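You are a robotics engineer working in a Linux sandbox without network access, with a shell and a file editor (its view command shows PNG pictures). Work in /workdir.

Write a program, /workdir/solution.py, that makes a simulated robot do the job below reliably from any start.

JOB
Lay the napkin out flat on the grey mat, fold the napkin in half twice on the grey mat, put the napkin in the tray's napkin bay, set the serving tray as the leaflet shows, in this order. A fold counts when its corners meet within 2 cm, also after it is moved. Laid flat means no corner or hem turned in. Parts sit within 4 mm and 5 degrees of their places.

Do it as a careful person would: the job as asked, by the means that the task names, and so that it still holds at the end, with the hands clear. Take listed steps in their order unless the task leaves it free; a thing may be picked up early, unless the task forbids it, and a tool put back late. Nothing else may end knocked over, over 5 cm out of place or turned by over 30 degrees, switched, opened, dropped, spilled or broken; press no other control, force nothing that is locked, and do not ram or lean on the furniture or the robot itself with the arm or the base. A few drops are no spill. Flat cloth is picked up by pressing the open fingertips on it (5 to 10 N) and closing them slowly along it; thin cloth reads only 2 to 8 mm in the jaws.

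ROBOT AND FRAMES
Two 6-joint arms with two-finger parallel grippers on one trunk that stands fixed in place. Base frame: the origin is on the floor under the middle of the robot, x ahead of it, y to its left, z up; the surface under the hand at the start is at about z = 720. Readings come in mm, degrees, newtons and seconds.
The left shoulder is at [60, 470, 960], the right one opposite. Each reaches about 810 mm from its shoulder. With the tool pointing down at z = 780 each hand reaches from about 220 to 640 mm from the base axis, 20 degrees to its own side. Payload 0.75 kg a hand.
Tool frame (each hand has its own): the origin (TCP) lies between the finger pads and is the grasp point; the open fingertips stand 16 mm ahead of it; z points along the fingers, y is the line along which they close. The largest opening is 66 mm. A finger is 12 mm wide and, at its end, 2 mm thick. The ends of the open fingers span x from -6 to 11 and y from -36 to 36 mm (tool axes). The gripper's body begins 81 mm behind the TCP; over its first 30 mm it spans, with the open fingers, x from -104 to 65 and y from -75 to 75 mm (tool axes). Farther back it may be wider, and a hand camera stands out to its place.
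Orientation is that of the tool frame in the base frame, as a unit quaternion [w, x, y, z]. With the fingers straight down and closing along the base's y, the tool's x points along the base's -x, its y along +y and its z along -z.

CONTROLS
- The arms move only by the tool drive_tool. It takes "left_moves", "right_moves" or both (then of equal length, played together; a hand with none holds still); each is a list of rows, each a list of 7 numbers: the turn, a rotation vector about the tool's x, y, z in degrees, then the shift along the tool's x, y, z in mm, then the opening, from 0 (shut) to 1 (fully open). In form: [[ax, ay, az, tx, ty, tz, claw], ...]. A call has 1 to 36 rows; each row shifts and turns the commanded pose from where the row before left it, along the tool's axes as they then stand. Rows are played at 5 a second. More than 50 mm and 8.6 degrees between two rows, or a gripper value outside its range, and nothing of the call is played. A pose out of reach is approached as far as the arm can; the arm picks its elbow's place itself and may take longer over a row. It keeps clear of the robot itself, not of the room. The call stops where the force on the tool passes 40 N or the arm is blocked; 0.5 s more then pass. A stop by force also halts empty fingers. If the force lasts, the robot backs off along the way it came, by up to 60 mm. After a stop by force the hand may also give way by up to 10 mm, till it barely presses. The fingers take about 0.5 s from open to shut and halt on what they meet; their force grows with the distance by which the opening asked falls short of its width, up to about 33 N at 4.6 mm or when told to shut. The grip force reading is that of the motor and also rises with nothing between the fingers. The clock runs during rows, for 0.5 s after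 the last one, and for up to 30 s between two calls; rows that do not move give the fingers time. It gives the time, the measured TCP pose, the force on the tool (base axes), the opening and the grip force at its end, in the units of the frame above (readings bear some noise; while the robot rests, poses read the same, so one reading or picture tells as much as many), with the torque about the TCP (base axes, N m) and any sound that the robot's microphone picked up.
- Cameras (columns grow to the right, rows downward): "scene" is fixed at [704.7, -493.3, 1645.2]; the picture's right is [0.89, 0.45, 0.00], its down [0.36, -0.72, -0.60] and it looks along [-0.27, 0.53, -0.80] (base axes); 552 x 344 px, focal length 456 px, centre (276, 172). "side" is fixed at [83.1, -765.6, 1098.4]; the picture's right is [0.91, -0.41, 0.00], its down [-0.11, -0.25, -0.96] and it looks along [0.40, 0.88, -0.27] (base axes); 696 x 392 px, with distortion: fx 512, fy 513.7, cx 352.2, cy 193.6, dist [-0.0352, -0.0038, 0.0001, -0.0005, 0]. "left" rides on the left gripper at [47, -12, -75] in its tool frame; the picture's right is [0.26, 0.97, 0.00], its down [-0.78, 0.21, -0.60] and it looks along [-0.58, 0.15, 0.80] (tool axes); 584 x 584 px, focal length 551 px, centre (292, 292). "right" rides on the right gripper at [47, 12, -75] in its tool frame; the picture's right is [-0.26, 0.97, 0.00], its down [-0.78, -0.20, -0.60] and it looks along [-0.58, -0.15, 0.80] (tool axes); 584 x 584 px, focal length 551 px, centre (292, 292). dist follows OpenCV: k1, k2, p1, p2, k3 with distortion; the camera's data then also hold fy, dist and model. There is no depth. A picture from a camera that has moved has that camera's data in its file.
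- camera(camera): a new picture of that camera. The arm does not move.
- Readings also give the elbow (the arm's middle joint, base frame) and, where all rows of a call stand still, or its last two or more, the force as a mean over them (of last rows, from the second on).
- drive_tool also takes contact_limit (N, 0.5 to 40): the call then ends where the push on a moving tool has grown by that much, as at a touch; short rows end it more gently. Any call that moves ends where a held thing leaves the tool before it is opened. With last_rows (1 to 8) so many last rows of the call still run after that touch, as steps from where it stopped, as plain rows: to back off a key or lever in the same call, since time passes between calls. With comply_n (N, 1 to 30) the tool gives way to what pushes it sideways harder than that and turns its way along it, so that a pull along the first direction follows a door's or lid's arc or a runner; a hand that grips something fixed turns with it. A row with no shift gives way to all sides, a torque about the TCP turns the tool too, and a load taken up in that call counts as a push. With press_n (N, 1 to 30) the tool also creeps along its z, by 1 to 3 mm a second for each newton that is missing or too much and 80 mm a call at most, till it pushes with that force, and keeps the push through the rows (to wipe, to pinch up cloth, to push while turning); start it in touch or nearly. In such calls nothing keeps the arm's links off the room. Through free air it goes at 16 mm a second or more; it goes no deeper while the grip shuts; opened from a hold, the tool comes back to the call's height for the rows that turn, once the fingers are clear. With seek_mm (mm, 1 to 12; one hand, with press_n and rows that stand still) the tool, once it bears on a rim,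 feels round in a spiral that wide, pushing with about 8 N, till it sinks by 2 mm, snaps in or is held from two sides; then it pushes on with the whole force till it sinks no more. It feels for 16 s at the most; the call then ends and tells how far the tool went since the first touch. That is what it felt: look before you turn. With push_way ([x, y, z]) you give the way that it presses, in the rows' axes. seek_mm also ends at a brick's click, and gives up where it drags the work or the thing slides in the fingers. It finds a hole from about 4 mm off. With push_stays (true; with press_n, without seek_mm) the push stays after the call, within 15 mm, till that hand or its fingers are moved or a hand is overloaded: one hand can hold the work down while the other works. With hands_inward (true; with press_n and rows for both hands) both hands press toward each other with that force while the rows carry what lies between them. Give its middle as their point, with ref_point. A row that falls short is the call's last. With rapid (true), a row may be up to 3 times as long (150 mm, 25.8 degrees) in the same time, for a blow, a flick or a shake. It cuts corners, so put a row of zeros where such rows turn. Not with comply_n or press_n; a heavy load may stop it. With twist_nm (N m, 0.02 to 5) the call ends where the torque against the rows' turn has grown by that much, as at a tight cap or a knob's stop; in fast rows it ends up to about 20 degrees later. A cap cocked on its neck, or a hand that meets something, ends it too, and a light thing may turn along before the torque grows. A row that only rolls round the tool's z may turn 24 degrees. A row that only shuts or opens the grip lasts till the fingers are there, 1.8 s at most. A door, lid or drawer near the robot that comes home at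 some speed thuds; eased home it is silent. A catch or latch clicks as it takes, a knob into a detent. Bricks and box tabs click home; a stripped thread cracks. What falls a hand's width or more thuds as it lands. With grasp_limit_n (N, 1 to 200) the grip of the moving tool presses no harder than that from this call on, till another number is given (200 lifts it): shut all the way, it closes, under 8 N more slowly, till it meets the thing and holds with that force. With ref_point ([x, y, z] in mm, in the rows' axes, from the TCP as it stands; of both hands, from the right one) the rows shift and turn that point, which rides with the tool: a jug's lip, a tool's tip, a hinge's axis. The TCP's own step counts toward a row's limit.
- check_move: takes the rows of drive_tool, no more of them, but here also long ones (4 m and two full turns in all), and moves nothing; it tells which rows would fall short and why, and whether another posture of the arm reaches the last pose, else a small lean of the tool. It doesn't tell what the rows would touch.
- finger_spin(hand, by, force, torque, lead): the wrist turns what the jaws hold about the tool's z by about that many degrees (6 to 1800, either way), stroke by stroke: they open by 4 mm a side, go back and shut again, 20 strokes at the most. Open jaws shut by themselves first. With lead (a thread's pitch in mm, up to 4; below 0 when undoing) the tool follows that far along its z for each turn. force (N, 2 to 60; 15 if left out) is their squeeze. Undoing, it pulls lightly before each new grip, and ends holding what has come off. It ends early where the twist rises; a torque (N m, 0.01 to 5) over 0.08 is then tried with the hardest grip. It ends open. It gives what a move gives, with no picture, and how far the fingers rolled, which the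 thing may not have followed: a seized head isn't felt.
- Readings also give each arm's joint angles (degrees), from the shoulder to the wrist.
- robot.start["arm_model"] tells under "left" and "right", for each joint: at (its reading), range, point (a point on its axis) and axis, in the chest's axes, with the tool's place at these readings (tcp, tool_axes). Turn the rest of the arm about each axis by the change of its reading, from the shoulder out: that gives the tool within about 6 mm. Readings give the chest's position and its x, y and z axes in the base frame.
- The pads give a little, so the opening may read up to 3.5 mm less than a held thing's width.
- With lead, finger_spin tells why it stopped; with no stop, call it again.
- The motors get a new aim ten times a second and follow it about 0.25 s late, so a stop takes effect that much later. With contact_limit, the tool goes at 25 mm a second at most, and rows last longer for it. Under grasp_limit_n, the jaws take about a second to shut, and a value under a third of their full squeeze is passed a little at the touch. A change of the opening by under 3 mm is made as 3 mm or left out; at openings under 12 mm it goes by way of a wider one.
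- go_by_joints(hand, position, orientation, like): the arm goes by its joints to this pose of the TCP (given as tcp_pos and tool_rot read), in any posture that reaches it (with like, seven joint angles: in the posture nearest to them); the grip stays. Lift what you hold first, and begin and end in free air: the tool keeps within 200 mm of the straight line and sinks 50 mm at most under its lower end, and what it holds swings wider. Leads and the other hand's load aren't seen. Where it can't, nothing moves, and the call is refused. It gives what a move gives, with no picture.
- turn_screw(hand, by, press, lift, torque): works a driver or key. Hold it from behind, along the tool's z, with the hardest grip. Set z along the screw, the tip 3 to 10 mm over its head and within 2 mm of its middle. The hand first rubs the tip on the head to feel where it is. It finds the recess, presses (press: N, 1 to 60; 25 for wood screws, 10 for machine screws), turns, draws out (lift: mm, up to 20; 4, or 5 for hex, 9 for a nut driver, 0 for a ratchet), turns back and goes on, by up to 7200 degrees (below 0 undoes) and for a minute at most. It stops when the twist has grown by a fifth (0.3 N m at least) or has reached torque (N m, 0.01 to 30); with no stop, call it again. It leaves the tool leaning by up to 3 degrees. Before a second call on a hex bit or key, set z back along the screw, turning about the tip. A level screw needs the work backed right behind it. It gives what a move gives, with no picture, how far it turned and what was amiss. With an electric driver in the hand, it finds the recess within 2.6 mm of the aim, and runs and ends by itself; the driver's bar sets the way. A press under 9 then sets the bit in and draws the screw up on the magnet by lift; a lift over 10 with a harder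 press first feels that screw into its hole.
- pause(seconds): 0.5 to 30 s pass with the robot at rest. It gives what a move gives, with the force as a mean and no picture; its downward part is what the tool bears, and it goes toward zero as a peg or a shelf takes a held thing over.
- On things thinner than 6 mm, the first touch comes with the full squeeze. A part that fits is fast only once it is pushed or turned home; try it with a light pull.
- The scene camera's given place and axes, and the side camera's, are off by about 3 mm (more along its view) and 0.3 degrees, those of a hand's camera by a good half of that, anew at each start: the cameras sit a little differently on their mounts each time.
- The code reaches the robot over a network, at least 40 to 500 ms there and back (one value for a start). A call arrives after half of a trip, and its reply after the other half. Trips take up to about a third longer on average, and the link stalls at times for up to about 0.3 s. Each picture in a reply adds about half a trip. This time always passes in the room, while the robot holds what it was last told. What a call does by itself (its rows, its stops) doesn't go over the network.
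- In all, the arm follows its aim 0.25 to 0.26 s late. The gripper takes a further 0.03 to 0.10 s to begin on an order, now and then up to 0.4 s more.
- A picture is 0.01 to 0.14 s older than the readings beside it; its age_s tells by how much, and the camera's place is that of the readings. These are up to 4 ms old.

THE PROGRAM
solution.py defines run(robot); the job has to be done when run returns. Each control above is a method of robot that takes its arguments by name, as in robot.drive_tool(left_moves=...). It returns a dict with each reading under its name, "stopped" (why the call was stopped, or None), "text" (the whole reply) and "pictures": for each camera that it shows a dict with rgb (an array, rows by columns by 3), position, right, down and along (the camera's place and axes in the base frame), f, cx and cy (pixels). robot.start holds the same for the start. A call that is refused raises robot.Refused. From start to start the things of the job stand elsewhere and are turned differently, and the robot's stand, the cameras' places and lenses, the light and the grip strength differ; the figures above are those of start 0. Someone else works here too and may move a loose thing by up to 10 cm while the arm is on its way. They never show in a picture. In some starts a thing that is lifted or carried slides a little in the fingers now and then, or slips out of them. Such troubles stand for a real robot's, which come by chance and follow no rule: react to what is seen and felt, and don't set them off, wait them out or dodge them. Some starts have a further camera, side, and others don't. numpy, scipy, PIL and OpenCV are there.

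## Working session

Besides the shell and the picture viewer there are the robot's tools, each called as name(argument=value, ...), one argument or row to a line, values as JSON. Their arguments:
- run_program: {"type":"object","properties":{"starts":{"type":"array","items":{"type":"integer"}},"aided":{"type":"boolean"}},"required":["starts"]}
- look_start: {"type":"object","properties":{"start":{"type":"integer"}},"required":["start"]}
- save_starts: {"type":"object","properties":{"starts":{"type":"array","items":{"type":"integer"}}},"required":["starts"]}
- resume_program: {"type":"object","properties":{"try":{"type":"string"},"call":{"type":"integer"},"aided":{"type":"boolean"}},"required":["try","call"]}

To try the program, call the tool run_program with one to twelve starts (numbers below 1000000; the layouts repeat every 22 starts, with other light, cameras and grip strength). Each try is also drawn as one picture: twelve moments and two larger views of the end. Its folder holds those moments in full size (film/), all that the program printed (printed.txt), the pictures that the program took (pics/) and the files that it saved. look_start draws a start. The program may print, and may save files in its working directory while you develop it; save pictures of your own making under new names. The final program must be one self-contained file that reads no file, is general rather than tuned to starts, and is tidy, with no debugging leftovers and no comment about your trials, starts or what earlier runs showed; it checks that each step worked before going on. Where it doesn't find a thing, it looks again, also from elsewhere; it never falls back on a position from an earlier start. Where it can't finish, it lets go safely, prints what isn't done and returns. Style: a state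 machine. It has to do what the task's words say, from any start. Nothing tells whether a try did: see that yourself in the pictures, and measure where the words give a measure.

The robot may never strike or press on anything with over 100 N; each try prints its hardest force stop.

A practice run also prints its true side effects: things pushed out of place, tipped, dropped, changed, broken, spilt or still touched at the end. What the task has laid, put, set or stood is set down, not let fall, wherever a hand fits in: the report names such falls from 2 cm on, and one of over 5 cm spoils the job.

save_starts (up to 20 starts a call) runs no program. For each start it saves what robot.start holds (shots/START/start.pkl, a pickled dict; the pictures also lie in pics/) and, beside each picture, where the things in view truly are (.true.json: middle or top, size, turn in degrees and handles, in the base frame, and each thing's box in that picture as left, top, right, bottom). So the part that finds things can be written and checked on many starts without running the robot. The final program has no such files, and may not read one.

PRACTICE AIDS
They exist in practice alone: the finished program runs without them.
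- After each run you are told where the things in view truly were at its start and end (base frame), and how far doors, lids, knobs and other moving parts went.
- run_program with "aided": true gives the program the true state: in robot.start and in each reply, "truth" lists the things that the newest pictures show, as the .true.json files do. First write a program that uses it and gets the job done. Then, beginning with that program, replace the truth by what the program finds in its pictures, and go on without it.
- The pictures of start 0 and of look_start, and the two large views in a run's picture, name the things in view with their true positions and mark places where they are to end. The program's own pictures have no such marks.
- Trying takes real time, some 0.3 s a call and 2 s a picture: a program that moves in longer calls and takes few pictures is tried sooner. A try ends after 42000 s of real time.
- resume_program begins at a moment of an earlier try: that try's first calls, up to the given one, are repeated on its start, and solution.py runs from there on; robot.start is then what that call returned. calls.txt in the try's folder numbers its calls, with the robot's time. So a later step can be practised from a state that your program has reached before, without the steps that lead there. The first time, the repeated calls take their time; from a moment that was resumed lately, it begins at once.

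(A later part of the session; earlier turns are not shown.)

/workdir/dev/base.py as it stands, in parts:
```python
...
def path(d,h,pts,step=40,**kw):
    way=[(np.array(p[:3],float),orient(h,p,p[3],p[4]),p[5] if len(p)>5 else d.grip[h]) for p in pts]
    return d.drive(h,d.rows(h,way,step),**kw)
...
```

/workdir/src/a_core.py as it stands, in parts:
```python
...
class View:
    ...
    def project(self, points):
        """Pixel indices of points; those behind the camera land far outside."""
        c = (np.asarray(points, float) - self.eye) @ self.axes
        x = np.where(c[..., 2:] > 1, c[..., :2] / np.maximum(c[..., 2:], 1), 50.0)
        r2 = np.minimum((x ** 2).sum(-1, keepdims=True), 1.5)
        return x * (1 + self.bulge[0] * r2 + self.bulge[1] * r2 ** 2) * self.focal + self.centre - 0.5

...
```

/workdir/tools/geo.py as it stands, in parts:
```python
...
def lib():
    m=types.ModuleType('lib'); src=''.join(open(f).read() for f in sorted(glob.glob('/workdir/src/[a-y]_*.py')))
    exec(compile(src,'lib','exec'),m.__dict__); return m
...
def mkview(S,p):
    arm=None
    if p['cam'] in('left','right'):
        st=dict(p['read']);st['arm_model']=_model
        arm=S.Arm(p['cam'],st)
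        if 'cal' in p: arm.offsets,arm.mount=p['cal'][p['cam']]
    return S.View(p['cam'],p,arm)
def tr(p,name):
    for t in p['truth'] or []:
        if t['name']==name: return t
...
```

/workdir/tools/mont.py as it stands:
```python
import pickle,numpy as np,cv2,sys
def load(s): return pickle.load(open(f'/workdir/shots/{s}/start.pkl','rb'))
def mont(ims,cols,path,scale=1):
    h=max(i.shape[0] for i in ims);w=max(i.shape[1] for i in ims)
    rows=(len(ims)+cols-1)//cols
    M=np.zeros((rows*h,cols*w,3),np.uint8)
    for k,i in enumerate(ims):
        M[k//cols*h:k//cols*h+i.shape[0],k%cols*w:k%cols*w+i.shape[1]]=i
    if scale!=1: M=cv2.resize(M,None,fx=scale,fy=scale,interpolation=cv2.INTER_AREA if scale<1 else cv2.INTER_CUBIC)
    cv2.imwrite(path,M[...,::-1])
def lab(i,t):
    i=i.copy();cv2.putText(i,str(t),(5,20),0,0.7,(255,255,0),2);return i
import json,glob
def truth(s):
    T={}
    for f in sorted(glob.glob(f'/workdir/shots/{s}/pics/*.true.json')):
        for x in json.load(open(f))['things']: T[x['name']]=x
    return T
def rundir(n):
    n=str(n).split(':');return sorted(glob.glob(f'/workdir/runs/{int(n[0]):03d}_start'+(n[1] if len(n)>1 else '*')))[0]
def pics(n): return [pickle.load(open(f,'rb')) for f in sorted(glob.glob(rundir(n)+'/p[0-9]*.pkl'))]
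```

View /workdir/start0/pics/000_scene.png

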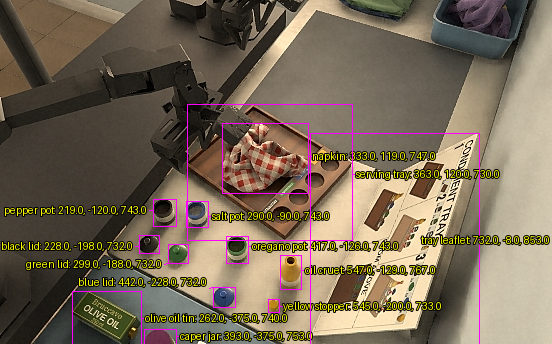

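```bash
cd /workdir && ls shots/10 shots/10/pics runs/100_start10 | head -60; cat shots/10/pics/*scene.true.json | python3 -c "
import json,sys
d=json.load(sys.stdin)
for t in (d if isinstance(d,list) else d.get('things',d)): print(json.dumps(t)[:700])"; cat tools/geo.py tools/dry.py tools/tag.py tools/rv.py tools/cs.py
```

```text
runs/100_start10:
calls.txt
film
film.png
p000.pkl
p001.pkl
p002.pkl
p003.pkl
p004.pkl
p005.pkl
p006.pkl
p007.pkl
pics
printed.txt
solution.py
text.txt

shots/10:
pics
start.pkl

shots/10/pics:
000_left.json
000_left.png
000_left.true.json
000_right.json
000_right.png
000_right.true.json
000_scene.json
000_scene.png
000_scene.true.json
000_side.json
000_side.png
000_side.true.json
{"name": "napkin", "centre": [393.0, 200.0, 747.0], "corners": [[431.0, 105.0, 734.0], [496.0, 282.0, 727.0], [318.0, 310.0, 727.0], [327.0, 138.0, 727.0]], "top_z": 803.0, "own_corners": [[318.0, 310.0, 727.0], [327.0, 138.0, 727.0], [386.0, 191.0, 797.0], [496.0, 282.0, 727.0]], "lies_open": 0.21, "box": [210, 153, 282, 209]}
{"name": "grey mat", "top": [518.0, 570.0, 720.0], "size": [560.0, 540.0], "yaw": -90.0}
{"name": "tray's napkin bay", "top": [384.0, 209.0, 726.0], "size": [250.0, 232.0], "yaw": -98.0}
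{"name": "serving tray", "centre": [423.0, 203.0, 730.0], "size": [270.0, 330.0, 20.0], "yaw": -98.0, "tilt": 0, "foot_top_z": [720.0, 740.0], "box": [189, 131, 328, 236]}
{"name": "oil cruet", "centre": [350.0, -143.0, 767.0], "size": [44.0, 44.0, 95.0], "yaw": 151.0, "tilt": 0, "foot_top_z": [720.0, 815.0], "box": [314, 245, 333, 275]}
{"name": "yellow stopper", "centre": [411.0, -47.0, 733.0], "size": [23.0, 23.0, 26.0], "yaw": -2.0, "tilt": 0, "foot_top_z": [720.0, 746.0], "box": [309, 225, 318, 235]}
{"name": "salt pot", "centre": [269.0, -73.0, 743.0], "size": [44.0, 44.0, 46.0], "yaw": 100.0, "tilt": 0, "foot_top_z": [720.0, 766.0], "box": [274, 253, 291, 276]}
{"name": "blue lid", "centre": [573.0, -166.0, 732.0], "size": [44.0, 44.0, 25.0], "yaw": -26.0, "tilt": 0, "foot_top_z": [720.0, 745.0], "box": [376, 219, 392, 232]}
{"name": "oregano pot", "centre": [427.0, -177.0, 743.0], "size": [44.0, 44.0, 46.0], "yaw": 14.0, "tilt": 0, "foot_top_z": [720.0, 766.0], "box": [344, 243, 362, 266]}
{"name": "green lid", "centre": [478.0, -9.0, 732.0], "size": [44.0, 44.0, 25.0], "yaw": 55.0, "tilt": 0, "foot_top_z": [720.0, 745.0], "box": [312, 204, 328, 217]}
{"name": "pepper pot", "centre": [255.0, -151.0, 743.0], "size": [44.0, 44.0, 46.0], "yaw": -120.0, "tilt": 0, "foot_top_z": [720.0, 766.0], "box": [290, 276, 308, 300]}
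{"name": "black lid", "centre": [566.0, -64.0, 732.0], "size": [44.0, 44.0, 25.0], "yaw": -8.0, "tilt": 0, "foot_top_z": [720.0, 745.0], "box": [347, 200, 362, 212]}
{"name": "brown carton back wall", "centre": [368.0, -665.0, 731.0], "moves": "turns", "axis": [-1.0, 0.0, 0.0], "pivot": [368.0, -770.0, 729.0], "now": 178.0, "shut_open": [90.0, 0.0]}
{"name": "brown carton back top flap", "centre": [454.0, -665.0, 731.0], "handles": [[481.0, -665.0, 731.0]], "moves": "turns", "axis": [0.0, 1.0, 0.0], "pivot": [418.0, -665.0, 731.0], "now": 0.0, "shut_open": [90.0, 0.0]}
{"name": "brown carton right wall", "centre": [368.0, -700.0, 724.0], "moves": "turns", "axis": [-1.0, 0.0, 0.0], "pivot": [368.0, -630.0, 723.0], "now": 2.0, "shut_open": [90.0, 0.0]}
{"name": "brown carton back bottom flap", "centre": [281.0, -665.0, 731.0], "handles": [[254.0, -699.0, 731.0]], "moves": "turns", "axis": [0.0, -1.0, 0.0], "pivot": [317.0, -665.0, 731.0], "now": 0.0, "shut_open": [90.0, 0.0]}
import sys;sys.path.insert(0,'/workdir/tools')
from mont import *
from scipy.spatial.transform import Rotation as Rot
from scipy.optimize import least_squares
np.set_printoptions(suppress=True,precision=2,linewidth=200)
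def camR(p):
    R=np.array([p['right'],p['down'],p['along']]).T
    u,_,vt=np.linalg.svd(R); return u@vt
def proj(p,X,R=None,C=None):
    R=camR(p) if R is None else R; C=p['position'] if C is None else C
    c=(np.atleast_2d(X)-C)@R
    x=c[:,:2]/c[:,2:]
    if 'dist' in p:
        k=p['dist'];r2=(x**2).sum(1,keepdims=True);x=x*(1+k[0]*r2+k[1]*r2**2)
    return x*[p['f'],p.get('fy',p['f'])]+[p['cx'],p['cy']]
def circ(c,r,n=40):
    a=np.linspace(0,2*np.pi,n);return np.c_[c[0]+r*np.cos(a),c[1]+r*np.sin(a),np.full(n,c[2])]
def trayT(t):
    a=np.radians(t['yaw']+90);R=np.array([[np.cos(a),-np.sin(a),0],[np.sin(a),np.cos(a),0],[0,0,1]])
    return lambda X:np.atleast_2d(X)@R.T+[t['centre'][0],t['centre'][1],0]
def draw(im,p,X,col=(0,255,255),R=None,C=None,s=1):
    R_=camR(p) if R is None else R; C_=p['position'] if C is None else C
    if (((X-C_)@R_)[:,2]<10).any(): return
    u=proj(p,X,R,C)
    cv2.polylines(im,[np.round((u*s-0.5)*16).astype(np.int32)],False,col,1,cv2.LINE_AA,4)
def overlay(p,T,R=None,C=None):
    im=p['rgb'].copy();f=trayT(T['serving tray'])
    rect=np.array([[-165,-135,740],[165,-135,740],[165,135,740],[-165,135,740],[-165,-135,740.]])
    for i in range(4): draw(im,p,f(np.linspace(rect[i],rect[i+1],2)),R=R,C=C)
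    for k,r,z in [('salt pot',22,766),('oregano pot',22,766),('pepper pot',22,766),('oil cruet',11,815),('blue lid',22,728),('green lid',22,728),('black lid',22,728),('yellow stopper',11.5,744)]:
        draw(im,p,circ([*T[k]['centre'][:2],z],r),R=R,C=C)
    return im
def ortho(p,x0,x1,y0,y1,z,res=1.0,f=None,R=None,C=None):
    xs=np.arange(x1,x0,-res);ys=np.arange(y1,y0,-res)
    X=np.stack([*np.meshgrid(xs,ys,indexing='ij'),np.full((len(xs),len(ys)),float(z))],-1).reshape(-1,3)
    if f: X=f(X)
    u=(proj(p,X,R,C)-0.5).reshape(len(xs),len(ys),2).astype(np.float32)
    return cv2.remap(p['rgb'],u[...,0],u[...,1],cv2.INTER_CUBIC)
def grid(im,x1,y1,res,step=50):
    im=im.copy()
    for x in np.arange(np.floor(x1/step)*step,x1-im.shape[0]*res,-step):
        r=int((x1-x)/res);cv2.line(im,(0,r),(12,r),(0,255,255),1);cv2.putText(im,str(int(x)),(14,r+4),0,0.4,(0,255,255),1)
    for y in np.arange(np.floor(y1/step)*step,y1-im.shape[1]*res,-step):
        r=int((y1-y)/res);cv2.line(im,(r,0),(r,12),(0,255,255),1);cv2.putText(im,str(int(y)),(r-10,24),0,0.4,(0,255,255),1)
    return im
import types
def lib():
    m=types.ModuleType('lib'); src=''.join(open(f).read() for f in sorted(glob.glob('/workdir/src/[a-y]_*.py')))
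    exec(compile(src,'lib','exec'),m.__dict__); return m
_model=load(0)['arm_model']
def mkview(S,p):
    arm=None
    if p['cam'] in('left','right'):
        st=dict(p['read']);st['arm_model']=_model
        arm=S.Arm(p['cam'],st)
        if 'cal' in p: arm.offsets,arm.mount=p['cal'][p['cam']]
    return S.View(p['cam'],p,arm)
def tr(p,name):
    for t in p['truth'] or []:
        if t['name']==name: return t
def marked(S,p):
    v=mkview(S,p);im=p['rgb'].copy();n=tr(p,'napkin')
    if n:
        for k,u in enumerate(v.project(np.array(n['own_corners']))):
            if abs(u).max()<3000:
                cv2.circle(im,tuple(int(x) for x in u),6,(0,255,255),1);cv2.putText(im,str(k),(int(u[0])+7,int(u[1])),0,0.5,(0,255,255),1)
    return im
def vortho(v,x0,x1,y0,y1,z=721,res=1.0):
    xs=np.arange(x1,x0,-res);ys=np.arange(y1,y0,-res)
    X=np.stack([*np.meshgrid(xs,ys,indexing='ij'),np.full((len(xs),len(ys)),float(z))],-1)
    u=v.project(X).astype(np.float32)
    return cv2.remap(v.rgb,u[...,0],u[...,1],cv2.INTER_CUBIC)
def topview(S,p,box=(250,750,0,600),res=1.0):
    im=grid(vortho(mkview(S,p),*box,721,res),box[1],box[3],res);n=tr(p,'napkin')
    if n:
        for k,c in enumerate(n['own_corners']):
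            u=(int((box[3]-c[1])/res),int((box[1]-c[0])/res));cv2.circle(im,u,4,(0,255,255),1);cv2.putText(im,str(k),(u[0]+5,u[1]),0,0.5,(0,255,255),1)
    return im
"""dry.py RUN[:start] PICINDEX : run solution.py on a kinematic dummy from the state of that picture"""
import sys,os,tempfile,runpy;sys.path.insert(0,'/workdir/tools')
from geo import *
S=lib();p=pics(sys.argv[1])[int(sys.argv[2])];no=rundir(sys.argv[1]).split('start')[-1]
class Fake:
    class Refused(Exception): pass
    def __init__(s):
        s.st=dict(p['read']); s.st['truth']=p['truth'] or []; s.start=dict(s.st); s.start['arm_model']=load(0)['arm_model']
        s.arms={n:S.Arm(n,s.start) for n in('left','right')}; s.pose={n:a.read_pose for n,a in s.arms.items()}
    def rep(s): return dict(s.st,stopped=None,text='')
    def drive_tool(s,**kw):
        for n,a in s.arms.items():
            P,R=s.pose[n]; q=np.array(s.st[n+'_joint angles'])[a.MOVING]
            for r in kw.get(n+'_moves',[]):
                P=P+R@r[3:6]; R=R@S.turn(r[:3]); s.st[n+'_grip_width']=max(r[6]*66,1.2)
                if not a.reaches(P,R,0): print('  dry: unreachable',n,P,a.solve(P,R))
                q2=a.solve(P,R,q)
                if q2 is not None:
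                    if abs(q2-q).max()>30: print('  dry: jump',n,q,q2)
                    q=q2
            s.pose[n]=(P,R); x,y,z,w=Rot.from_matrix(R).as_quat()
            s.st.update({n+'_tcp_pos':P,n+'_tool_rot':[w,x,y,z],n+'_joint angles':np.insert(q,2,0)})
        s.st['time']+=0.5+0.2*len(kw.get('left_moves',kw.get('right_moves')))
        return s.rep()
    def pause(s,seconds): return s.rep()
    def camera(s,camera): return dict(pictures={camera:{k:p[k] for k in('rgb','position','right','down','along','f','cx','cy')}},truth=p['truth'],text='')
d=tempfile.mkdtemp(suffix='_start'+no); os.chdir(d)
runpy.run_path('/workdir/solution.py')['run'](Fake())
"""tag.py "[runs]" "[tags]" N box cols : pictures by tag; scene crops, hand pictures as top views"""
import sys;sys.path.insert(0,'/workdir/tools')
from geo import *
S=lib();ims=[];tags=eval(sys.argv[2]);N=int(sys.argv[3]);box=eval(sys.argv[4])
for r in eval(sys.argv[1]):
    P=pics(str(r))
    for tag in tags:
        tag,k=tag if isinstance(tag,tuple) else (tag,-1)
        Q=[p for p in P if p['tag']==tag]
        if not Q or k>=len(Q): ims.append(np.zeros((N,N,3),np.uint8)); continue
        p=Q[k]
        if p['cam'] in('scene','side'):
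            v=mkview(S,p);u=v.project(np.array([[x,y,z] for x in box[:2] for y in box[2:] for z in (720,800)]));c=(u.min(0)+u.max(0))/2;w=np.ptp(u,axis=0).max()*0.85
            k=N/w; im=cv2.warpAffine(p['rgb'],np.array([[k,0,N/2-k*c[0]],[0,k,N/2-k*c[1]]]),(N,N),flags=cv2.INTER_CUBIC)
            n=tr(p,'napkin')
            for j,q in enumerate(v.project(np.array(n['own_corners'])) if n else []):
                q=((q-c)*k+N/2).astype(int);cv2.circle(im,tuple(map(int,q)),3,(0,255,255),1)
        elif tag.endswith('!'): im=cv2.resize(marked(S,p),(N,N),interpolation=cv2.INTER_AREA)
        else: im=cv2.resize(topview(S,p,box,(box[1]-box[0])/N),(N,N))
        im=im.copy();cv2.putText(im,f"{r} {p['tag']}",(3,N-6),0,0.5,(255,255,0),1);ims.append(im)
mont(ims,int(sys.argv[5]) if len(sys.argv)>5 else len(tags),'/workdir/view/m.png')
"""rv.py "[runs]" cam "(r0,r1,c0,c1)" scale cols : crops of one camera's pictures, turned upright"""
import sys;sys.path.insert(0,'/workdir/tools')
from geo import *
r0,r1,c0,c1=eval(sys.argv[3]); ims=[]
for r in eval(sys.argv[1]):
    for p in pics(str(r)):
        if p['cam']==sys.argv[2] and p['tag']:
            im=p['rgb'][r0:r1,c0:c1]; im=im[::-1,::-1] if p['cam']!='scene' else im
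            im=cv2.resize(im,None,fx=float(sys.argv[4]),fy=float(sys.argv[4]),interpolation=cv2.INTER_CUBIC); cv2.putText(im,f"{r} {p['tag']}",(3,14),0,0.5,(255,255,0),1); ims.append(im)
mont(ims,int(sys.argv[5]),'/workdir/view/m.png')
import sys;sys.path.insert(0,'/workdir/tools')
from geo import *
S=lib()
for r in sys.argv[1:]:
    for p in pics(r):
        n=tr(p,'napkin'); st=dict(p['read']); st['arm_model']=load(0)['arm_model']; L=S.Arm('left',st); L.offsets=p['cal']['left'][0]
        if n: print(r,p['calls'],p['tag'],'L',L.tips.round().astype(int).tolist(),L.width,np.array(n['own_corners']).astype(int).tolist(),n['top_z'])
```

```bash
cd /workdir && for f in e25 e26 e27 e31 e32 e33 e34 e35 e36 e38 e39 e41; do echo "#### $f"; cut -c1-260 dev/$f.py | tail -n +2; done | head -150; for r in 065 080 091 097; do python3 tools/cs.py $r | tail -1; done
```

```text
#### e25
    L=b.left; E,F,_=M; axis=np.cross(-UP,F)
    def P(f,z,w,pitch=0): return (*posed(L,o+E*12+F*f+UP*z,yaw,axis,pitch),w)
    peek(b,'held',M,a,o)
    b.go(L,P(48,12,66),speed=50); b.wait(0.5); peek(b,'open',M,a,o)
    if v==0:
        b.go(L,P(-10,11,24),speed=60); peek(b,'swept',M,a,o)
    else:
        b.go(L,P(30,10,0),speed=30); peek(b,'regrasp',M,a,o)
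        b.go(L,P(22,12,0,40),speed=60); peek(b,'pulled',M,a,o)
        b.go(L,P(20,14,16,40),P(-15,14,16,30),speed=60); peek(b,'off',M,a,o)
    b.go(L,(L.place+UP*80,None,66),speed=150)
def run(robot):
    b=dev_body(robot); L,R=b.arms; load_cal(b); v=variant(); pic(b,'scene')
    pitch=(0,0,30)[v]; v=v%2
    M,o,yaw=hook(b,2,1,3,0,False,60,pitch=pitch); finish(b,v,M,o,yaw,2,pitch); result(b,'first',M,[(2,1)],(470,540))
    M,o,yaw=hook(b,3,0,2,1,True,130,pitch=pitch,slack=20); finish(b,v,M,o,yaw,3,pitch); result(b,'second',M,[(2,1),(3,0)])
#### e26
    b=dev_body(robot); L,R=b.arms; load_cal(b); v=variant(); pic(b,'scene'); watcher(b)
    M=corner_over(b,2,1,3,0,60,qe=22,qf=28,watch=v==0); let_go(b,L,30); result(b,'first',M,[(2,1)],(470,540))
    M=corner_over(b,3,0,2,1,(170,70)[v],slack=(5,30)[v],watch=True,qe=20,qf=22); let_go(b,L,30); result(b,'second',M,[(2,1),(3,0)])
#### e27
    b=dev_body(robot); L,R=b.arms; load_cal(b); pic(b,'scene'); c=corners()
    m=(c[0]+c[1])/2; d=unit(at((c[2]+c[3])/2-m,0)); yaw=bearing(-d)
    A=turn(0,0,yaw)@turn(0,-20,0)@FINGERS_DOWN
    pinch(b,L,m+d*14,yaw,opening=44,R=A)
    H=at(r_edge(b,420,765),905); A=turn(0,0,-90)@turn(0,-20,0)@FINGERS_DOWN
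    g=H-UP*24; gp,gR=right_at(b,g,90,lean=85); z=gR[:,2]
    b.go_both([(L.place+UP*70-d*30,L.pose[1],None),(H-A[:,2]*TIP,A,None)],[(g-z*130,gR,66),(g-z*90,gR,66)],speed=130)
    b.settle(L,H-A[:,2]*TIP,tries=1); tip=L.place+L.pose[1][:,2]*TIP; print('L tips',tip); g=tip-UP*22
    pic(b,R,'near!'); pic(b,'scene','lifted'); nap('lifted')
    b.go(R,(g-z*8,gR,66),speed=100); b.settle(R,g-z*3,tries=1); pic(b,R,'at!'); b.grip(R,0,2); show(R,'taken')
    b.grip(L,40,2); b.go(L,(L.place+UP*60+[0,40,0],None,66)); overhead(b,(430,520),'tent',h=480); c=corners()
    m=(c[2]+c[3])/2; e=unit(at(c[3]-c[2],0)); d=np.cross(UP,e); d*=np.sign(d[1]); print('hem',norm(c[3]-c[2]),m)
    pinch(b,L,m-d*14,bearing(d),opening=44)
    span=372-14-14-6
    def both(x,rad,zr,zl,roll,pitch):
        pr=at(r_edge(b,x,rad),zr); dz=zr+30-zl; pl=at(pr+[0,np.sqrt(span**2-dz**2),0],zl)
        return (*posed(L,pl,90,np.array([0,-1.,0]),pitch),None),(*right_at(b,pr,90,roll,75),None)
    S=[both(520,765,930,945,0,0)]; b.go_both([s[0] for s in S],[s[1] for s in S],speed=130); b.wait(1); pic(b,'scene','hang'); nap('hang')
    S=[both(490,765,890,905,-10,5),both(410,755,850,815,-45,25),both(330,745,815,738,-80,35)]
    b.go_both([s[0] for s in S],[s[1] for s in S],speed=130); pic(b,'scene','laid'); nap('laid'); show(L); show(R); print(R.pose[1].round(2))
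    b.grip(R,30,2); b.go(R,(R.place-R.pose[1][:,2]*70+UP*20,None,None),speed=120); pic(b,'scene','dropped'); nap('dropped')
    b.go(L,(L.place+[0,150,3],L.pose[1],None),speed=100); b.grip(L,24,2); b.go(L,(L.place+[-25,0,20],None,None),(L.place+[-25,0,90],None,66),speed=120)
    overhead(b,(420,560),'strip',h=520,back=30)
#### e31
    b=dev_body(robot); L,R=b.arms; load_cal(b); v=variant(); pic(b,'scene'); c=corners().astype(float)
    k0=(c[0]+c[1])/2; k1=(c[2]+c[3])/2; u=unit(at(k1-k0,0)); w=np.cross(UP,u); M=(k0+k1)/2
    if v==0:
        p=k0+w*90+u*16; q=k1+w*98-u*16; yaw=near_yaw(L,p,bearing(u))
        pinch3(b,L,p,L.standing(at(p,720),yaw)[1])
        S=[(*posed(L,at(p+(q-p)*s,720+z),yaw,-w,pt),None) for s,z,pt in ((0.06,50,0),(0.2,100,0),(0.5,120,10),(0.8,80,20),(0.95,40,30),(1,16,30))]
        b.go(L,*S[:3],speed=110); pic(b,'scene','a'); b.go(L,*S[3:],speed=110); pic(b,'scene','b'); let_go(b,L,30)
    if v==1:
        p=M+w*85; yaw=bearing(-w)
        pinch3(b,L,p,L.standing(at(p,720),yaw)[1])
        b.go(L,(L.place+UP*215,L.pose[1],None),speed=110); pic(b,'scene','a')
        b.go(L,(L.place+u*40-UP*60,L.pose[1],None),(L.place+u*190-UP*200,L.pose[1],None),speed=110); pic(b,'scene','b'); let_go(b,L,30)
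    if v==2:
        p=M+w*20; yaw=bearing(-w)
        pinch3(b,L,p,turn(0,0,yaw)@turn(0,-15,0)@FINGERS_DOWN); pic(b,'scene'); c=corners(); print('sides',norm(c[:,:2]-tips(L)[:2]))
        H=at(r_edge(b,350,750),846); A=turn(0,0,-90)@turn(0,-35,0)@FINGERS_DOWN; g=H-UP*22; gp,gR=right_at(b,g,90,lean=72); z=gR[:,2]; print('H',H)
        A0=L.pose[1]; o=A0[:,2]*TIP; B=turn(0,0,-90)@turn(0,-15,0)@FINGERS_DOWN
        way=[(at(p,745)-o,A0,None),(at(H+[0,170,0],760)-o,B,None),(at(H,762)-o,B,None)]
        b.go_both(way+[(H-A[:,2]*TIP,A,None)],[(g-z*150,gR,66),(g-z*130,gR,66),(g-z*110,gR,66),(g-z*90,gR,66)],speed=110)
        b.settle(L,H-A[:,2]*TIP,tries=1); g=tips(L)-UP*20; pic(b,'scene','a')
        b.go(R,(g-z*8,gR,66),speed=100); b.settle(R,g-z*3,tries=1); pic(b,R,'b'); b.grip(R,0,2); show(R,'taken')
        b.grip(L,40,2); b.go(L,(L.place+UP*60+[0,40,0],None,66))
    overhead(b,(450,560) if v<2 else (380,350),'end',h=480,back=30)
#### e32
    b=dev_body(robot); L,R=b.arms; load_cal(b); v=variant(); pic(b,'scene'); c=corners().astype(float); watcher(b,(450,520,730))
    k0=(c[0]+c[1])/2; k1=(c[2]+c[3])/2; u=unit(at(k1-k0,0)); w=np.cross(UP,u); M=(k0+k1)/2
    ins,yaw,op,f=[(10,bearing(u),44,8),(22,bearing(u),36,8),(20,bearing(-w),66,10)][v]
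    pinch4(b,L,M+w*ins,turn(0,0,yaw)@FINGERS_DOWN,op,f); pic(b,R,'a!'); print('sides',norm(corners()[:,:2]-tips(L)[:2]))
    b.go(L,(L.place+UP*20-w*40,L.pose[1],None),(L.place+UP*100-w*100,L.pose[1],None),speed=100); pic(b,R,'b!'); print('sides',norm(corners()-tips(L)),L.width); nap()
#### e33
    b=dev_body(robot); L,R=b.arms; load_cal(b); v=variant()
    for k,(f,op) in enumerate([[(14,36),(10,66),(10,50),(8,66),(10,36),(14,50),(6,66)],[(20,44),(14,66),(8,50),(14,40),(8,36),(10,66),(20,30)]][v]):
        pic(b,'scene'); c=corners().astype(float)
        k0=(c[0]+c[1])/2; k1=(c[2]+c[3])/2; u=unit(at(k1-k0,0)); w=np.cross(UP,u); M=(k0+k1)/2
        A=turn(0,0,bearing(-w))@FINGERS_DOWN; print('---',f,op,end=' ')
        pinch4(b,L,M+w*22+u*(k%3-1)*7,A,op,f); pic(b,'scene'); d=corners()-c; print('    moved u',(d@u).round(),'w',(d@w).round())
        b.grip(L,op,8,press_n=f,push_way=[0,0,1.]); b.go(L,(L.place+UP*40,None,None)); pic(b,'scene'); d=corners()-c; print('    back u',(d@u).round(),'w',(d@w).round())
    overhead(b,(450,560),'end',h=480,back=30)
#### e34
    b=dev_body(robot); L,R=b.arms; load_cal(b); np.set_printoptions(precision=2)
    A=turn(0,0,-90)@FINGERS_DOWN
    for x in (330,450,590):
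      for ratio in (0.3,0.6,1.0):
        spot=np.array([x,400,720.]); tip=spot+UP*TIP
        b.go(L,(tip+UP*40,A,66),(tip+UP*12,A,66),speed=150); b.settle(L,tip+UP*7,A,tries=2,within=1.0)
        q0=L.solve(tip,A); _,_,ax,pl=L.chain(q0); tq=np.cross(tip-pl,-UP); tq=(tq*ax).sum(1)
        print('x',x,'ratio',ratio,'arm',tq,'start',tips(L)-spot)
        def cmd(f,w): 
            dq=tq*np.array([1,1,1/ratio,0,0,0])*f/390*0.15; return (*L.chain(q0+dq-L.offsets)[:2],w),dq
        for f,ws in ((5,[66]*3),(10,[66]*3),(10,np.linspace(58,0,8))):
            b.drive({L:[cmd(f,w)[0] for w in ws]+[cmd(f,ws[-1])[0]]*2})
            print('   f',f,'dq',cmd(f,0)[1][1:3],'moved',(L.joints+L.offsets-q0)[1:5],'off',tips(L)-spot,'tilt',round(np.degrees(np.arcsin(L.pose[1][2,1])),2),'F',L.force)
#### e35
    b=dev_body(robot); L,R=b.arms; load_cal(b); v=variant(); pic(b,'scene'); c=corners().astype(float)
    k0=(c[0]+c[1])/2; k1=(c[2]+c[3])/2; u=unit(at(k1-k0,0)); w=np.cross(UP,u); M=(k0+k1)/2
    p=M+w*22; yaw=bearing(-w)
    pinch5(b,L,p,turn(0,0,yaw)@FINGERS_DOWN,66,11); pic(b,'scene'); d=corners()-c; print('    moved u',(d@u).round(),'w',(d@w).round())
    to_right(b,np.array([[400,130,772.],[400,130,780.]][v]),p)
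    overhead(b,(400,290),'end',h=400,back=30)
#### e36
    b=dev_body(robot); L,R=b.arms; load_cal(b); pic(b,'scene'); nap(); c=corners().astype(float)
    k0=(c[0]+c[1])/2; k1=(c[2]+c[3])/2; u=unit(at(k1-k0,0)); w=np.cross(UP,u); M=(k0+k1)/2
    p=M+w*93+u*40; slide2(b,L,p,p+[130,-40,0],bearing(w)); pic(b,'scene','slid'); nap()
    watcher(b,(450,540,730))
#### e38
    b=dev_body(robot); L,R=b.arms; load_cal(b)
    def cyc(tag):
        out=[]
        for d in ([0,0,30],[0,0,-30]):
            b.shift(L,d,rows=3); out.append(np.r_[L.read_pose[0]-L.command[0],L.joints-L.solve(*L.command,L.joints)])
        print(tag,np.array(out).round(1).tolist())
    for k in range(2):
        b.meet(L); cyc('met')
    for p,yaw in (((330,420),0),((450,760),90),((600,740),45),((300,700),-90),((620,400),90)):
        p=at(p,721); A=L.standing(p,yaw)[1]; b.go(L,(p-A[:,2]*TIP+UP*70,A,66)); cyc('free'); n=_D.calls
        s=b.touch(L,p,A,66); print('   touch',_D.calls-n,L.tips-p,L.force,L.lag,'tilt',np.degrees(np.arcsin(L.pose[1][2,1])).round(2))
        b.bear(L,[(s,A,w) for w in [66,*np.linspace(66,0,12)]],7); print('   pinch',L.tips-p,L.force,'tilt',np.degrees(np.arcsin(L.pose[1][2,1])).round(2))
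        b.go(L,(L.place+UP*70,None,66))
#### e39
    b=dev_body(robot); L,R=b.arms; load_cal(b); v=variant(); sync(b,[L]); pic(b,'scene'); c=corners().astype(float)
    k0=(c[0]+c[1])/2; k1=(c[2]+c[3])/2; u=unit(at(k1-k0,0)); w=np.cross(UP,u); M=(k0+k1)/2
    ins,f=[(93,6),(93,15),(55,9)][v]
    p=at(M+w*ins,721); yaw=bearing(w); A=turn(0,0,yaw)@FINGERS_DOWN
    s=b.touch(L,p,A,66); b.bear(L,[(s,A,66)]*2,f)
    for o in (55,44,33,22,11,0):
        b.bear(L,[(s,A,x) for x in np.linspace(L.opening,o,5)[1:]],f); pic(b,R,f'w{o}'); d=corners()-c
        print(o,L.width,'u',(d@u).round(),'w',(d@w).round(),'tips',(L.tips-p).round(1),L.force,flush=True)
#### e41
    b=dev_body(robot); L,R=b.arms; load_cal(b); sync(b,b.arms); pic(b,'scene'); nap(); c=corners().astype(float)
    m=c.mean(0); e=unit(at(c[1]-c[0]+c[2]-c[3],0)); print(m,bearing(e))
    watcher(b,(480,560,740)); pic(b,R,'s!'); overhead(b,(470,560),'flat',h=520,back=30)
065 13 slid L [321, 528, 1135] 65.5 [[263, 515, 723], [265, 512, 721], [636, 522, 721], [631, 502, 721]] 746.0
080 8 slid L [612, 564, 753] 65.5 [[386, 485, 724], [388, 482, 721], [762, 492, 721], [757, 471, 721]] 745.0
091 14 end L [370, 551, 1011] 65.5 [[435, 484, 721], [458, 493, 721], [457, 486, 721], [458, 483, 722]] 748.0
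097 15 end L [372, 550, 1017] 66.1 [[433, 482, 721], [458, 493, 721], [458, 486, 721], [458, 482, 722]] 749.0
```

```bash
cd /workdir && python3 - <<'E'
import sys;sys.path.insert(0,'tools')
from geo import *
S=lib()
ims=[]
for r,tag in (('091','e!'),('091','end'),('065','slid'),('091','a!')):
    p=[p for p in pics(r) if p['tag']==tag][-1]
    v=mkview(S,p); n=tr(p,'napkin'); u=v.project(np.array(n['corners']+n['own_corners']+[n['centre']]))
    c=(u.min(0)+u.max(0))/2; w=np.ptp(u,axis=0).max()*1.25; N=640;k=N/w
    ims.append(cv2.warpAffine(p['rgb'],np.array([[k,0,N/2-k*c[0]],[0,k,N/2-k*c[1]]]),(N,N),flags=cv2.INTER_CUBIC)[::-1,::-1].copy())
mont(ims,2,'view/m.png')
E
```

```text
(no output)
```

View /workdir/view/m.png

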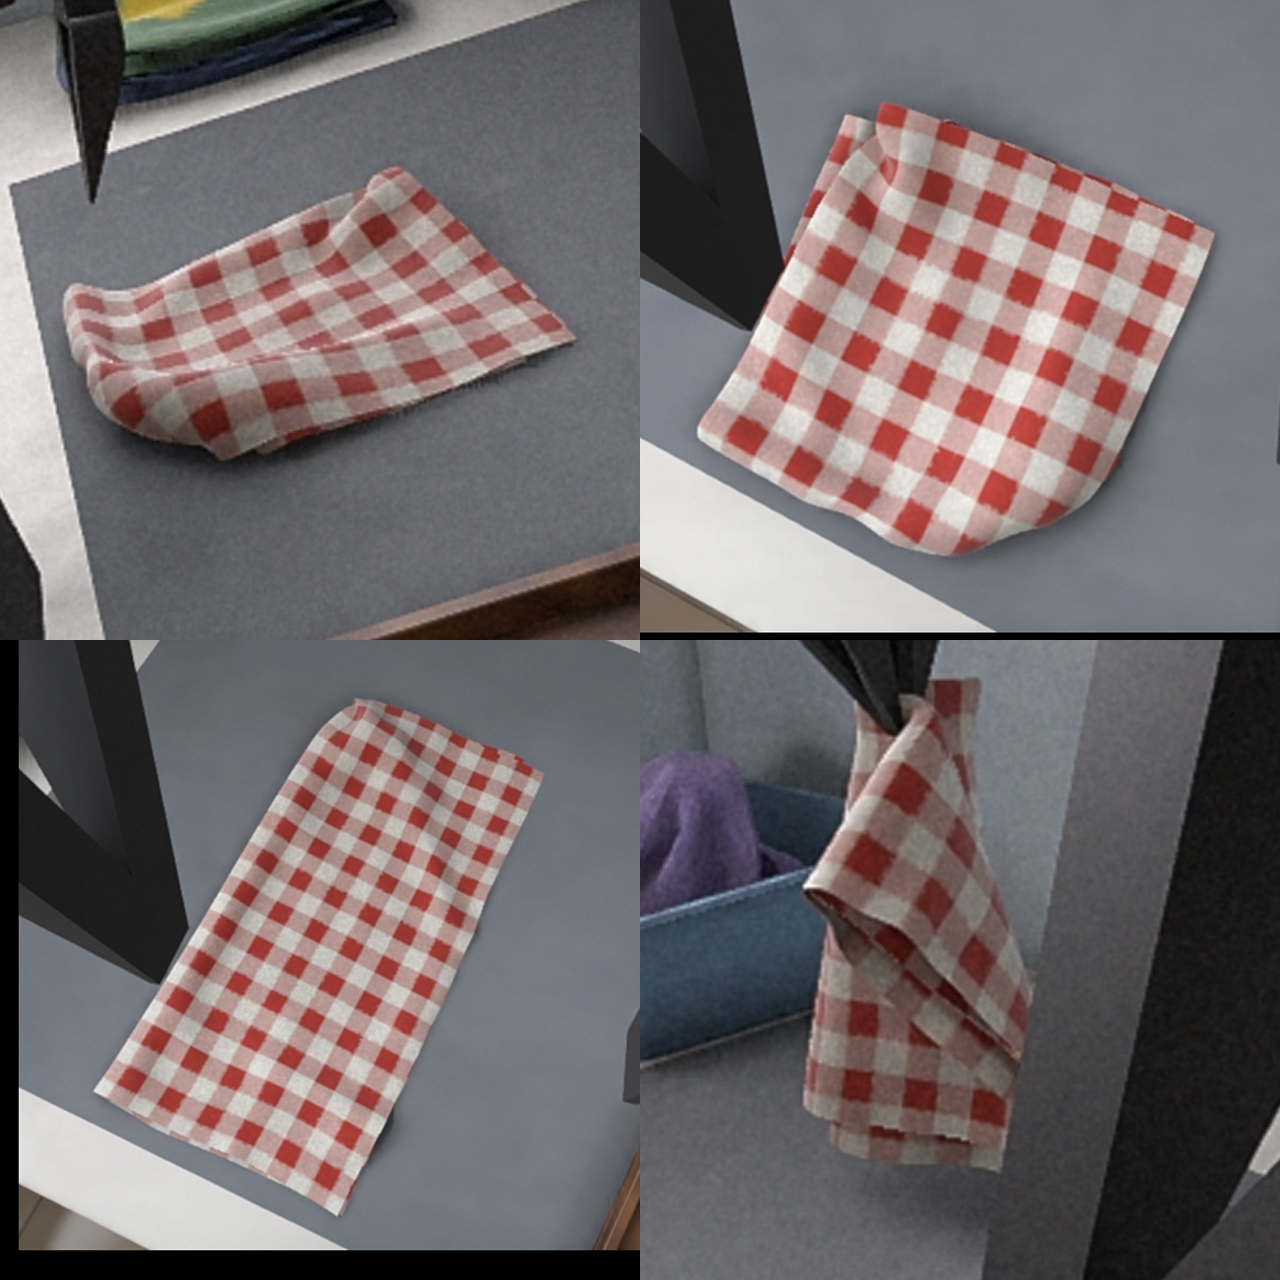

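```bash
cd /workdir && python3 tools/cs.py 086 091 097 | cut -c1-200; cat runs/086_start10/printed.txt runs/093_start10/printed.txt runs/094_start10/printed.txt| cut -c1-200
```

```text
086 3  L [621, 564, 774] 65.5 [[386, 485, 724], [388, 482, 721], [762, 492, 721], [757, 471, 721]] 745.0
086 9 a! L [576, 577, 721] 8.7 [[414, 491, 723], [406, 489, 721], [754, 493, 721], [750, 473, 721]] 744.0
086 11 b! L [494, 573, 750] 2.5 [[379, 482, 723], [372, 482, 721], [667, 493, 721], [663, 477, 721]] 778.0
086 13 c! L [396, 576, 751] 2.5 [[363, 486, 722], [356, 486, 721], [571, 494, 721], [567, 480, 721]] 783.0
086 15 d! L [261, 575, 733] 2.8 [[252, 480, 722], [246, 481, 721], [433, 483, 721], [429, 470, 721]] 754.0
086 19 end L [369, 549, 1021] 65.8 [[252, 479, 721], [246, 480, 721], [434, 483, 721], [430, 470, 721]] 742.0
091 1  L [576, 577, 722] 8.7 [[414, 491, 723], [406, 489, 721], [754, 493, 721], [750, 473, 721]] 744.0
091 3 a! L [663, 579, 923] 2.5 [[675, 507, 751], [690, 513, 737], [691, 510, 737], [694, 503, 738]] 941.0
091 5 b! L [531, 576, 852] 2.5 [[607, 491, 721], [637, 500, 721], [637, 493, 721], [638, 487, 722]] 870.0
091 7 c! L [423, 575, 835] 2.5 [[522, 490, 721], [551, 500, 721], [551, 493, 721], [552, 488, 722]] 853.0
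091 9 d! L [282, 574, 732] 2.8 [[434, 483, 721], [457, 493, 721], [456, 486, 721], [457, 483, 722]] 759.0
091 12 e! L [260, 571, 815] 65.5 [[435, 484, 721], [458, 493, 721], [457, 486, 721], [458, 483, 722]] 748.0
091 14 end L [370, 551, 1011] 65.5 [[435, 484, 721], [458, 493, 721], [457, 486, 721], [458, 483, 722]] 748.0
097 2  L [574, 575, 723] 2.8 [[411, 486, 724], [404, 486, 721], [750, 493, 721], [745, 473, 721]] 753.0
097 4 a! L [662, 576, 936] 2.8 [[677, 502, 765], [692, 514, 750], [695, 511, 751], [700, 505, 751]] 954.0
097 6 b! L [533, 573, 858] 2.8 [[607, 485, 721], [636, 498, 720], [638, 491, 721], [637, 483, 722]] 878.0
097 8 c! L [425, 574, 839] 2.8 [[523, 487, 721], [550, 501, 721], [552, 493, 721], [551, 486, 721]] 861.0
097 10 d! L [286, 574, 736] 2.8 [[434, 482, 721], [458, 493, 721], [458, 487, 721], [459, 482, 722]] 761.0
097 13 e! L [268, 571, 822] 66.1 [[433, 482, 721], [458, 493, 721], [458, 486, 721], [458, 482, 722]] 749.0
097 15 end L [372, 550, 1017] 66.1 [[433, 482, 721], [458, 493, 721], [458, 486, 721], [458, 482, 722]] 749.0
no command log
VARIANT 1
sync left [[-0.18, 0.08, 0.13, 0.11, 0.02, -0.36], [-0.14, -1.87, -0.42, 0.63, 0.01, -0.15]]
sync right [[-0.0, 1.26, 0.88, -0.1, -0.48, -0.64], [-0.13, 0.16, -0.81, 0.43, 0.32, -0.41]]
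pinch5 touch [0.  0.  1.5] end [2.4 1.  1.4] tilt -0.01 w 8.7 F [-3.4 -1.1  9.4]
    moved u [28. 18. -8. -7.] w [6. 7. 1. 2.]
[15] t=259.8 real=74  NAP [[252, 480, 722], [246, 481, 721], [433, 483, 721], [429, 470, 721]] open 0.24 top 754.0 {}
[19] t=266.8 real=88 end NAP [[252, 479, 721], [246, 480, 721], [434, 483, 721], [430, 470, 721]] open 0.26 top 742.0 {}
no command log
VARIANT 0
sync left [[-0.18, 0.08, 0.13, 0.11, 0.02, -0.36], [-0.01, -2.42, 0.51, 0.39, -0.49, 0.53]]
55 54.9 u [4. 3. 0. 0.] w [1. 1. 0. 0.] tips [-0.8 -0.1  0.1] [-0.1 -0.3 11.5]
44 43.7 u [ 8.  8. -3. -3.] w [2. 2. 1. 1.] tips [-0.9 -0.1  0.2] [-3.5 -0.8 10.8]
33 32.8 u [13. 12. -7. -7.] w [4. 3. 1. 2.] tips [-0.8 -0.1  0.2] [-3.9 -0.7 11. ]
   STOP drive_tool stopped in row 4 (left hand): the held thing left the tool; the commanded pose is now the measured one
22 21.8 u [ 18.  16. -10.  -9.] w [4. 4. 1. 2.] tips [-0.5 -0.3  0.4] [-2.7 -0.5 10.7]
11 10.6 u [ 24.  16. -10.  -9.] w [4. 4. 1. 2.] tips [-0.4 -0.2  0.2] [-0.6 -0.5 11.6]
0 9.5 u [ 25.  16. -10.  -9.] w [4. 4. 1. 2.] tips [-0.3 -0.2  0.1] [-0.9 -0.5 13.1]
no command log
VARIANT 1
sync left [[-0.18, 0.08, 0.13, 0.11, 0.02, -0.36], [-0.01, -2.42, 0.51, 0.39, -0.49, 0.53]]
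55 54.3 u [6. 6. 1. 2.] w [3. 3. 0. 0.] tips [ 1.1 -0.1  0.3] [-1.1 -0.6 16.1]
44 43.4 u [11. 10. -1.  0.] w [ 4.  4. -0.  0.] tips [1.1 0.1 0.3] [-0.5 -0.1 16.3]
33 32.5 u [16. 15. -5. -4.] w [5. 5. 1. 1.] tips [1.2 0.4 0.3] [ 1.1  0.2 16.4]
   STOP drive_tool stopped in row 4 (left hand): the held thing left the tool; the commanded pose is now the measured one
22 21.0 u [20. 19. -7. -6.] w [6. 6. 1. 2.] tips [1.4 0.3 0.7] [ 1.2  0.2 16.6]
11 12.6 u [24. 19. -7. -6.] w [7. 6. 1. 2.] tips [1.6 0.4 0.3] [-5.2 -0.7 18.4]
0 2.5 u [ 28.  19. -10.  -9.] w [5. 7. 1. 3.] tips [3.  0.4 0.1] [-1.6 -0.5 17.8]
```

```bash
cd /workdir && python3 - <<'E'
import sys;sys.path.insert(0,'tools')
from geo import *
import glob,os
for d in sorted(glob.glob('runs/0[2-6]*')):
    r=os.path.basename(d)[:3]
    try: P=pics(r)
    except Exception as e: continue
    print(os.path.basename(d),[p['tag'] for p in P if p['tag']][:9])
E
python3 - <<'E'
import json,glob,numpy as np
for s in range(22):
    T={}
    for f in glob.glob(f'/workdir/shots/{s}/pics/*.true.json')+glob.glob(f'/workdir/shots/{s+22}/pics/*.true.json'):
        d=json.load(open(f)); d=d if isinstance(d,list) else d.get('things',d)
        for t in d: T[t['name']]=t
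    l=T.get('tray leaflet'); t=T['serving tray']
    print(s,t['centre'][:2],t['yaw'],l and (l['centre'],l['size'],l['yaw']))
E
```

```text
020_start3 ['mid', 'end', 'folded']
021_start3 ['mid', 'end', 'folded']
022_start0 ['A -40', 'A 0', 'A 40', 'below', 'P -40', 'P 0', 'P 40']
022_start10 ['A -40', 'A 0', 'A 40', 'below', 'P -40', 'P 0', 'P 40']
022_start3 ['A -40', 'A 0', 'A 40', 'below', 'P -40', 'P 0', 'P 40']
023_start0 ['A -40', 'A 0', 'A 40', 'below', 'P -40', 'P -10', 'P 35']
023_start10 ['A -40', 'A 0', 'A 40', 'below', 'P -40', 'P -10', 'P 35']
023_start3 ['A -40', 'A 0', 'A 40', 'below', 'P -40', 'P -10', 'P 35']
024_start10 []
025_start3 []
026_start0 ['A -40', 'A 0', 'A 40']
026_start10 ['A -40', 'A 0', 'A 40']
026_start3 ['A -40', 'A 0', 'A 40']
027_start10 []
028_start10 []
029_start10 ['double']
030_start10 ['pinched', 'curtain']
031_start10 ['pinched', 'lifted']
032_start10 ['pinched', 'lifted', 'curtain']
033_start10 ['pinched', 'lifted', 'curtain']
034_start10 []
035_start10 []
036_start10 ['laid', 'flat', 'slid']
037_start10 ['fold mid', 'fold end', 'first']
038_start10 ['fold mid', 'fold end', 'first']
039_start10 ['fold mid', 'fold end', 'first']
040_start10 ['mid', 'end', 'second']
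041_start10 ['mid', 'end', 'second']
042_start10 ['A', 'first', 'B', 'second']
043_start10 ['A', 'first', 'B', 'second']
044_start10 ['pinched', 'B', 'second']
045_start10 ['pinched', 'B', 'second']
046_start10 ['pinched', 'B', 'second']
047_start10 ['set', 'first']
048_start10 ['set', 'first', 'set', 'second']
049_start10 ['set', 'first']
050_start10 ['set', 'first', 'set', 'second']
051_start10 ['set', 'held', 'open', 'swept', 'first', 'set', 'held', 'open', 'swept']
052_start10 ['set', 'held', 'open', 'regrasp', 'pulled', 'off', 'first', 'set', 'held']
053_start10 ['set', 'held', 'open', 'swept', 'first', 'set', 'held', 'open', 'swept']
054_start10 []
055_start10 []
056_start10 ['w!', 'w!', 'w!', 'w!', 'w!', 'held', 'first', 'w!', 'w!']
057_start10 ['held', 'first', 'w!', 'w!', 'w!', 'w!', 'w!', 'held', 'second']
058_start10 ['near!', 'lifted', 'at!', 'tent', 'hang', 'laid', 'dropped', 'strip']
059_start10 ['at!', 'tent', 's']
060_start10 ['at!', 'tent', 's']
061_start10 ['at!', 'tent', 's']
062_start10 ['hang', 'laid', 'dropped', 'strip']
063_start10 ['hang', 'laid', 'dropped', 'strip']
064_start10 ['hang', 'laid', 'dropped', 'strip']
065_start10 ['dragged', 'strip', 'slid']
066_start10 ['a', 'b', 'end']
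067_start10 ['a', 'b', 'end']
068_start10 ['a', 'b', 'end']
069_start10 ['a!', 'b!']
0 [363.0, 120.0] -102.0 ([732.0, -8.0, 853.0], [420.0, 193.0, 265.0], -90.0)
1 [437.0, -3.0] -96.0 ([768.0, -94.0, 853.0], [420.0, 193.0, 265.0], -90.0)
2 [405.0, 19.0] -85.0 ([782.0, -119.0, 853.0], [420.0, 193.0, 265.0], -90.0)
3 [489.0, -79.0] -96.0 None
4 [456.0, -64.0] -89.0 None
5 [442.0, 171.0] -87.0 None
6 [385.0, -20.0] -89.0 None
7 [412.0, 0.0] -97.0 ([780.0, -165.0, 853.0], [420.0, 193.0, 265.0], -91.0)
8 [440.0, 174.0] -85.0 None
9 [480.0, 34.0] -90.0 None
10 [423.0, 203.0] -98.0 None
11 [483.0, 54.0] -89.0 None
12 [500.0, -51.0] -96.0 None
13 [484.0, 20.0] -94.0 None
14 [444.0, 77.0] -95.0 None
15 [493.0, 75.0] -103.0 None
16 [416.0, 41.0] -106.0 ([776.0, -168.0, 853.0], [420.0, 193.0, 265.0], -89.0)
17 [383.0, 30.0] -104.0 ([730.0, -124.0, 853.0], [420.0, 193.0, 265.0], -90.0)
18 [379.0, 175.0] -81.0 ([704.0, -18.0, 853.0], [420.0, 193.0, 265.0], -89.0)
19 [450.0, 149.0] -97.0 None
20 [433.0, -13.0] -100.0 None
21 [439.0, 90.0] -87.0 None
```

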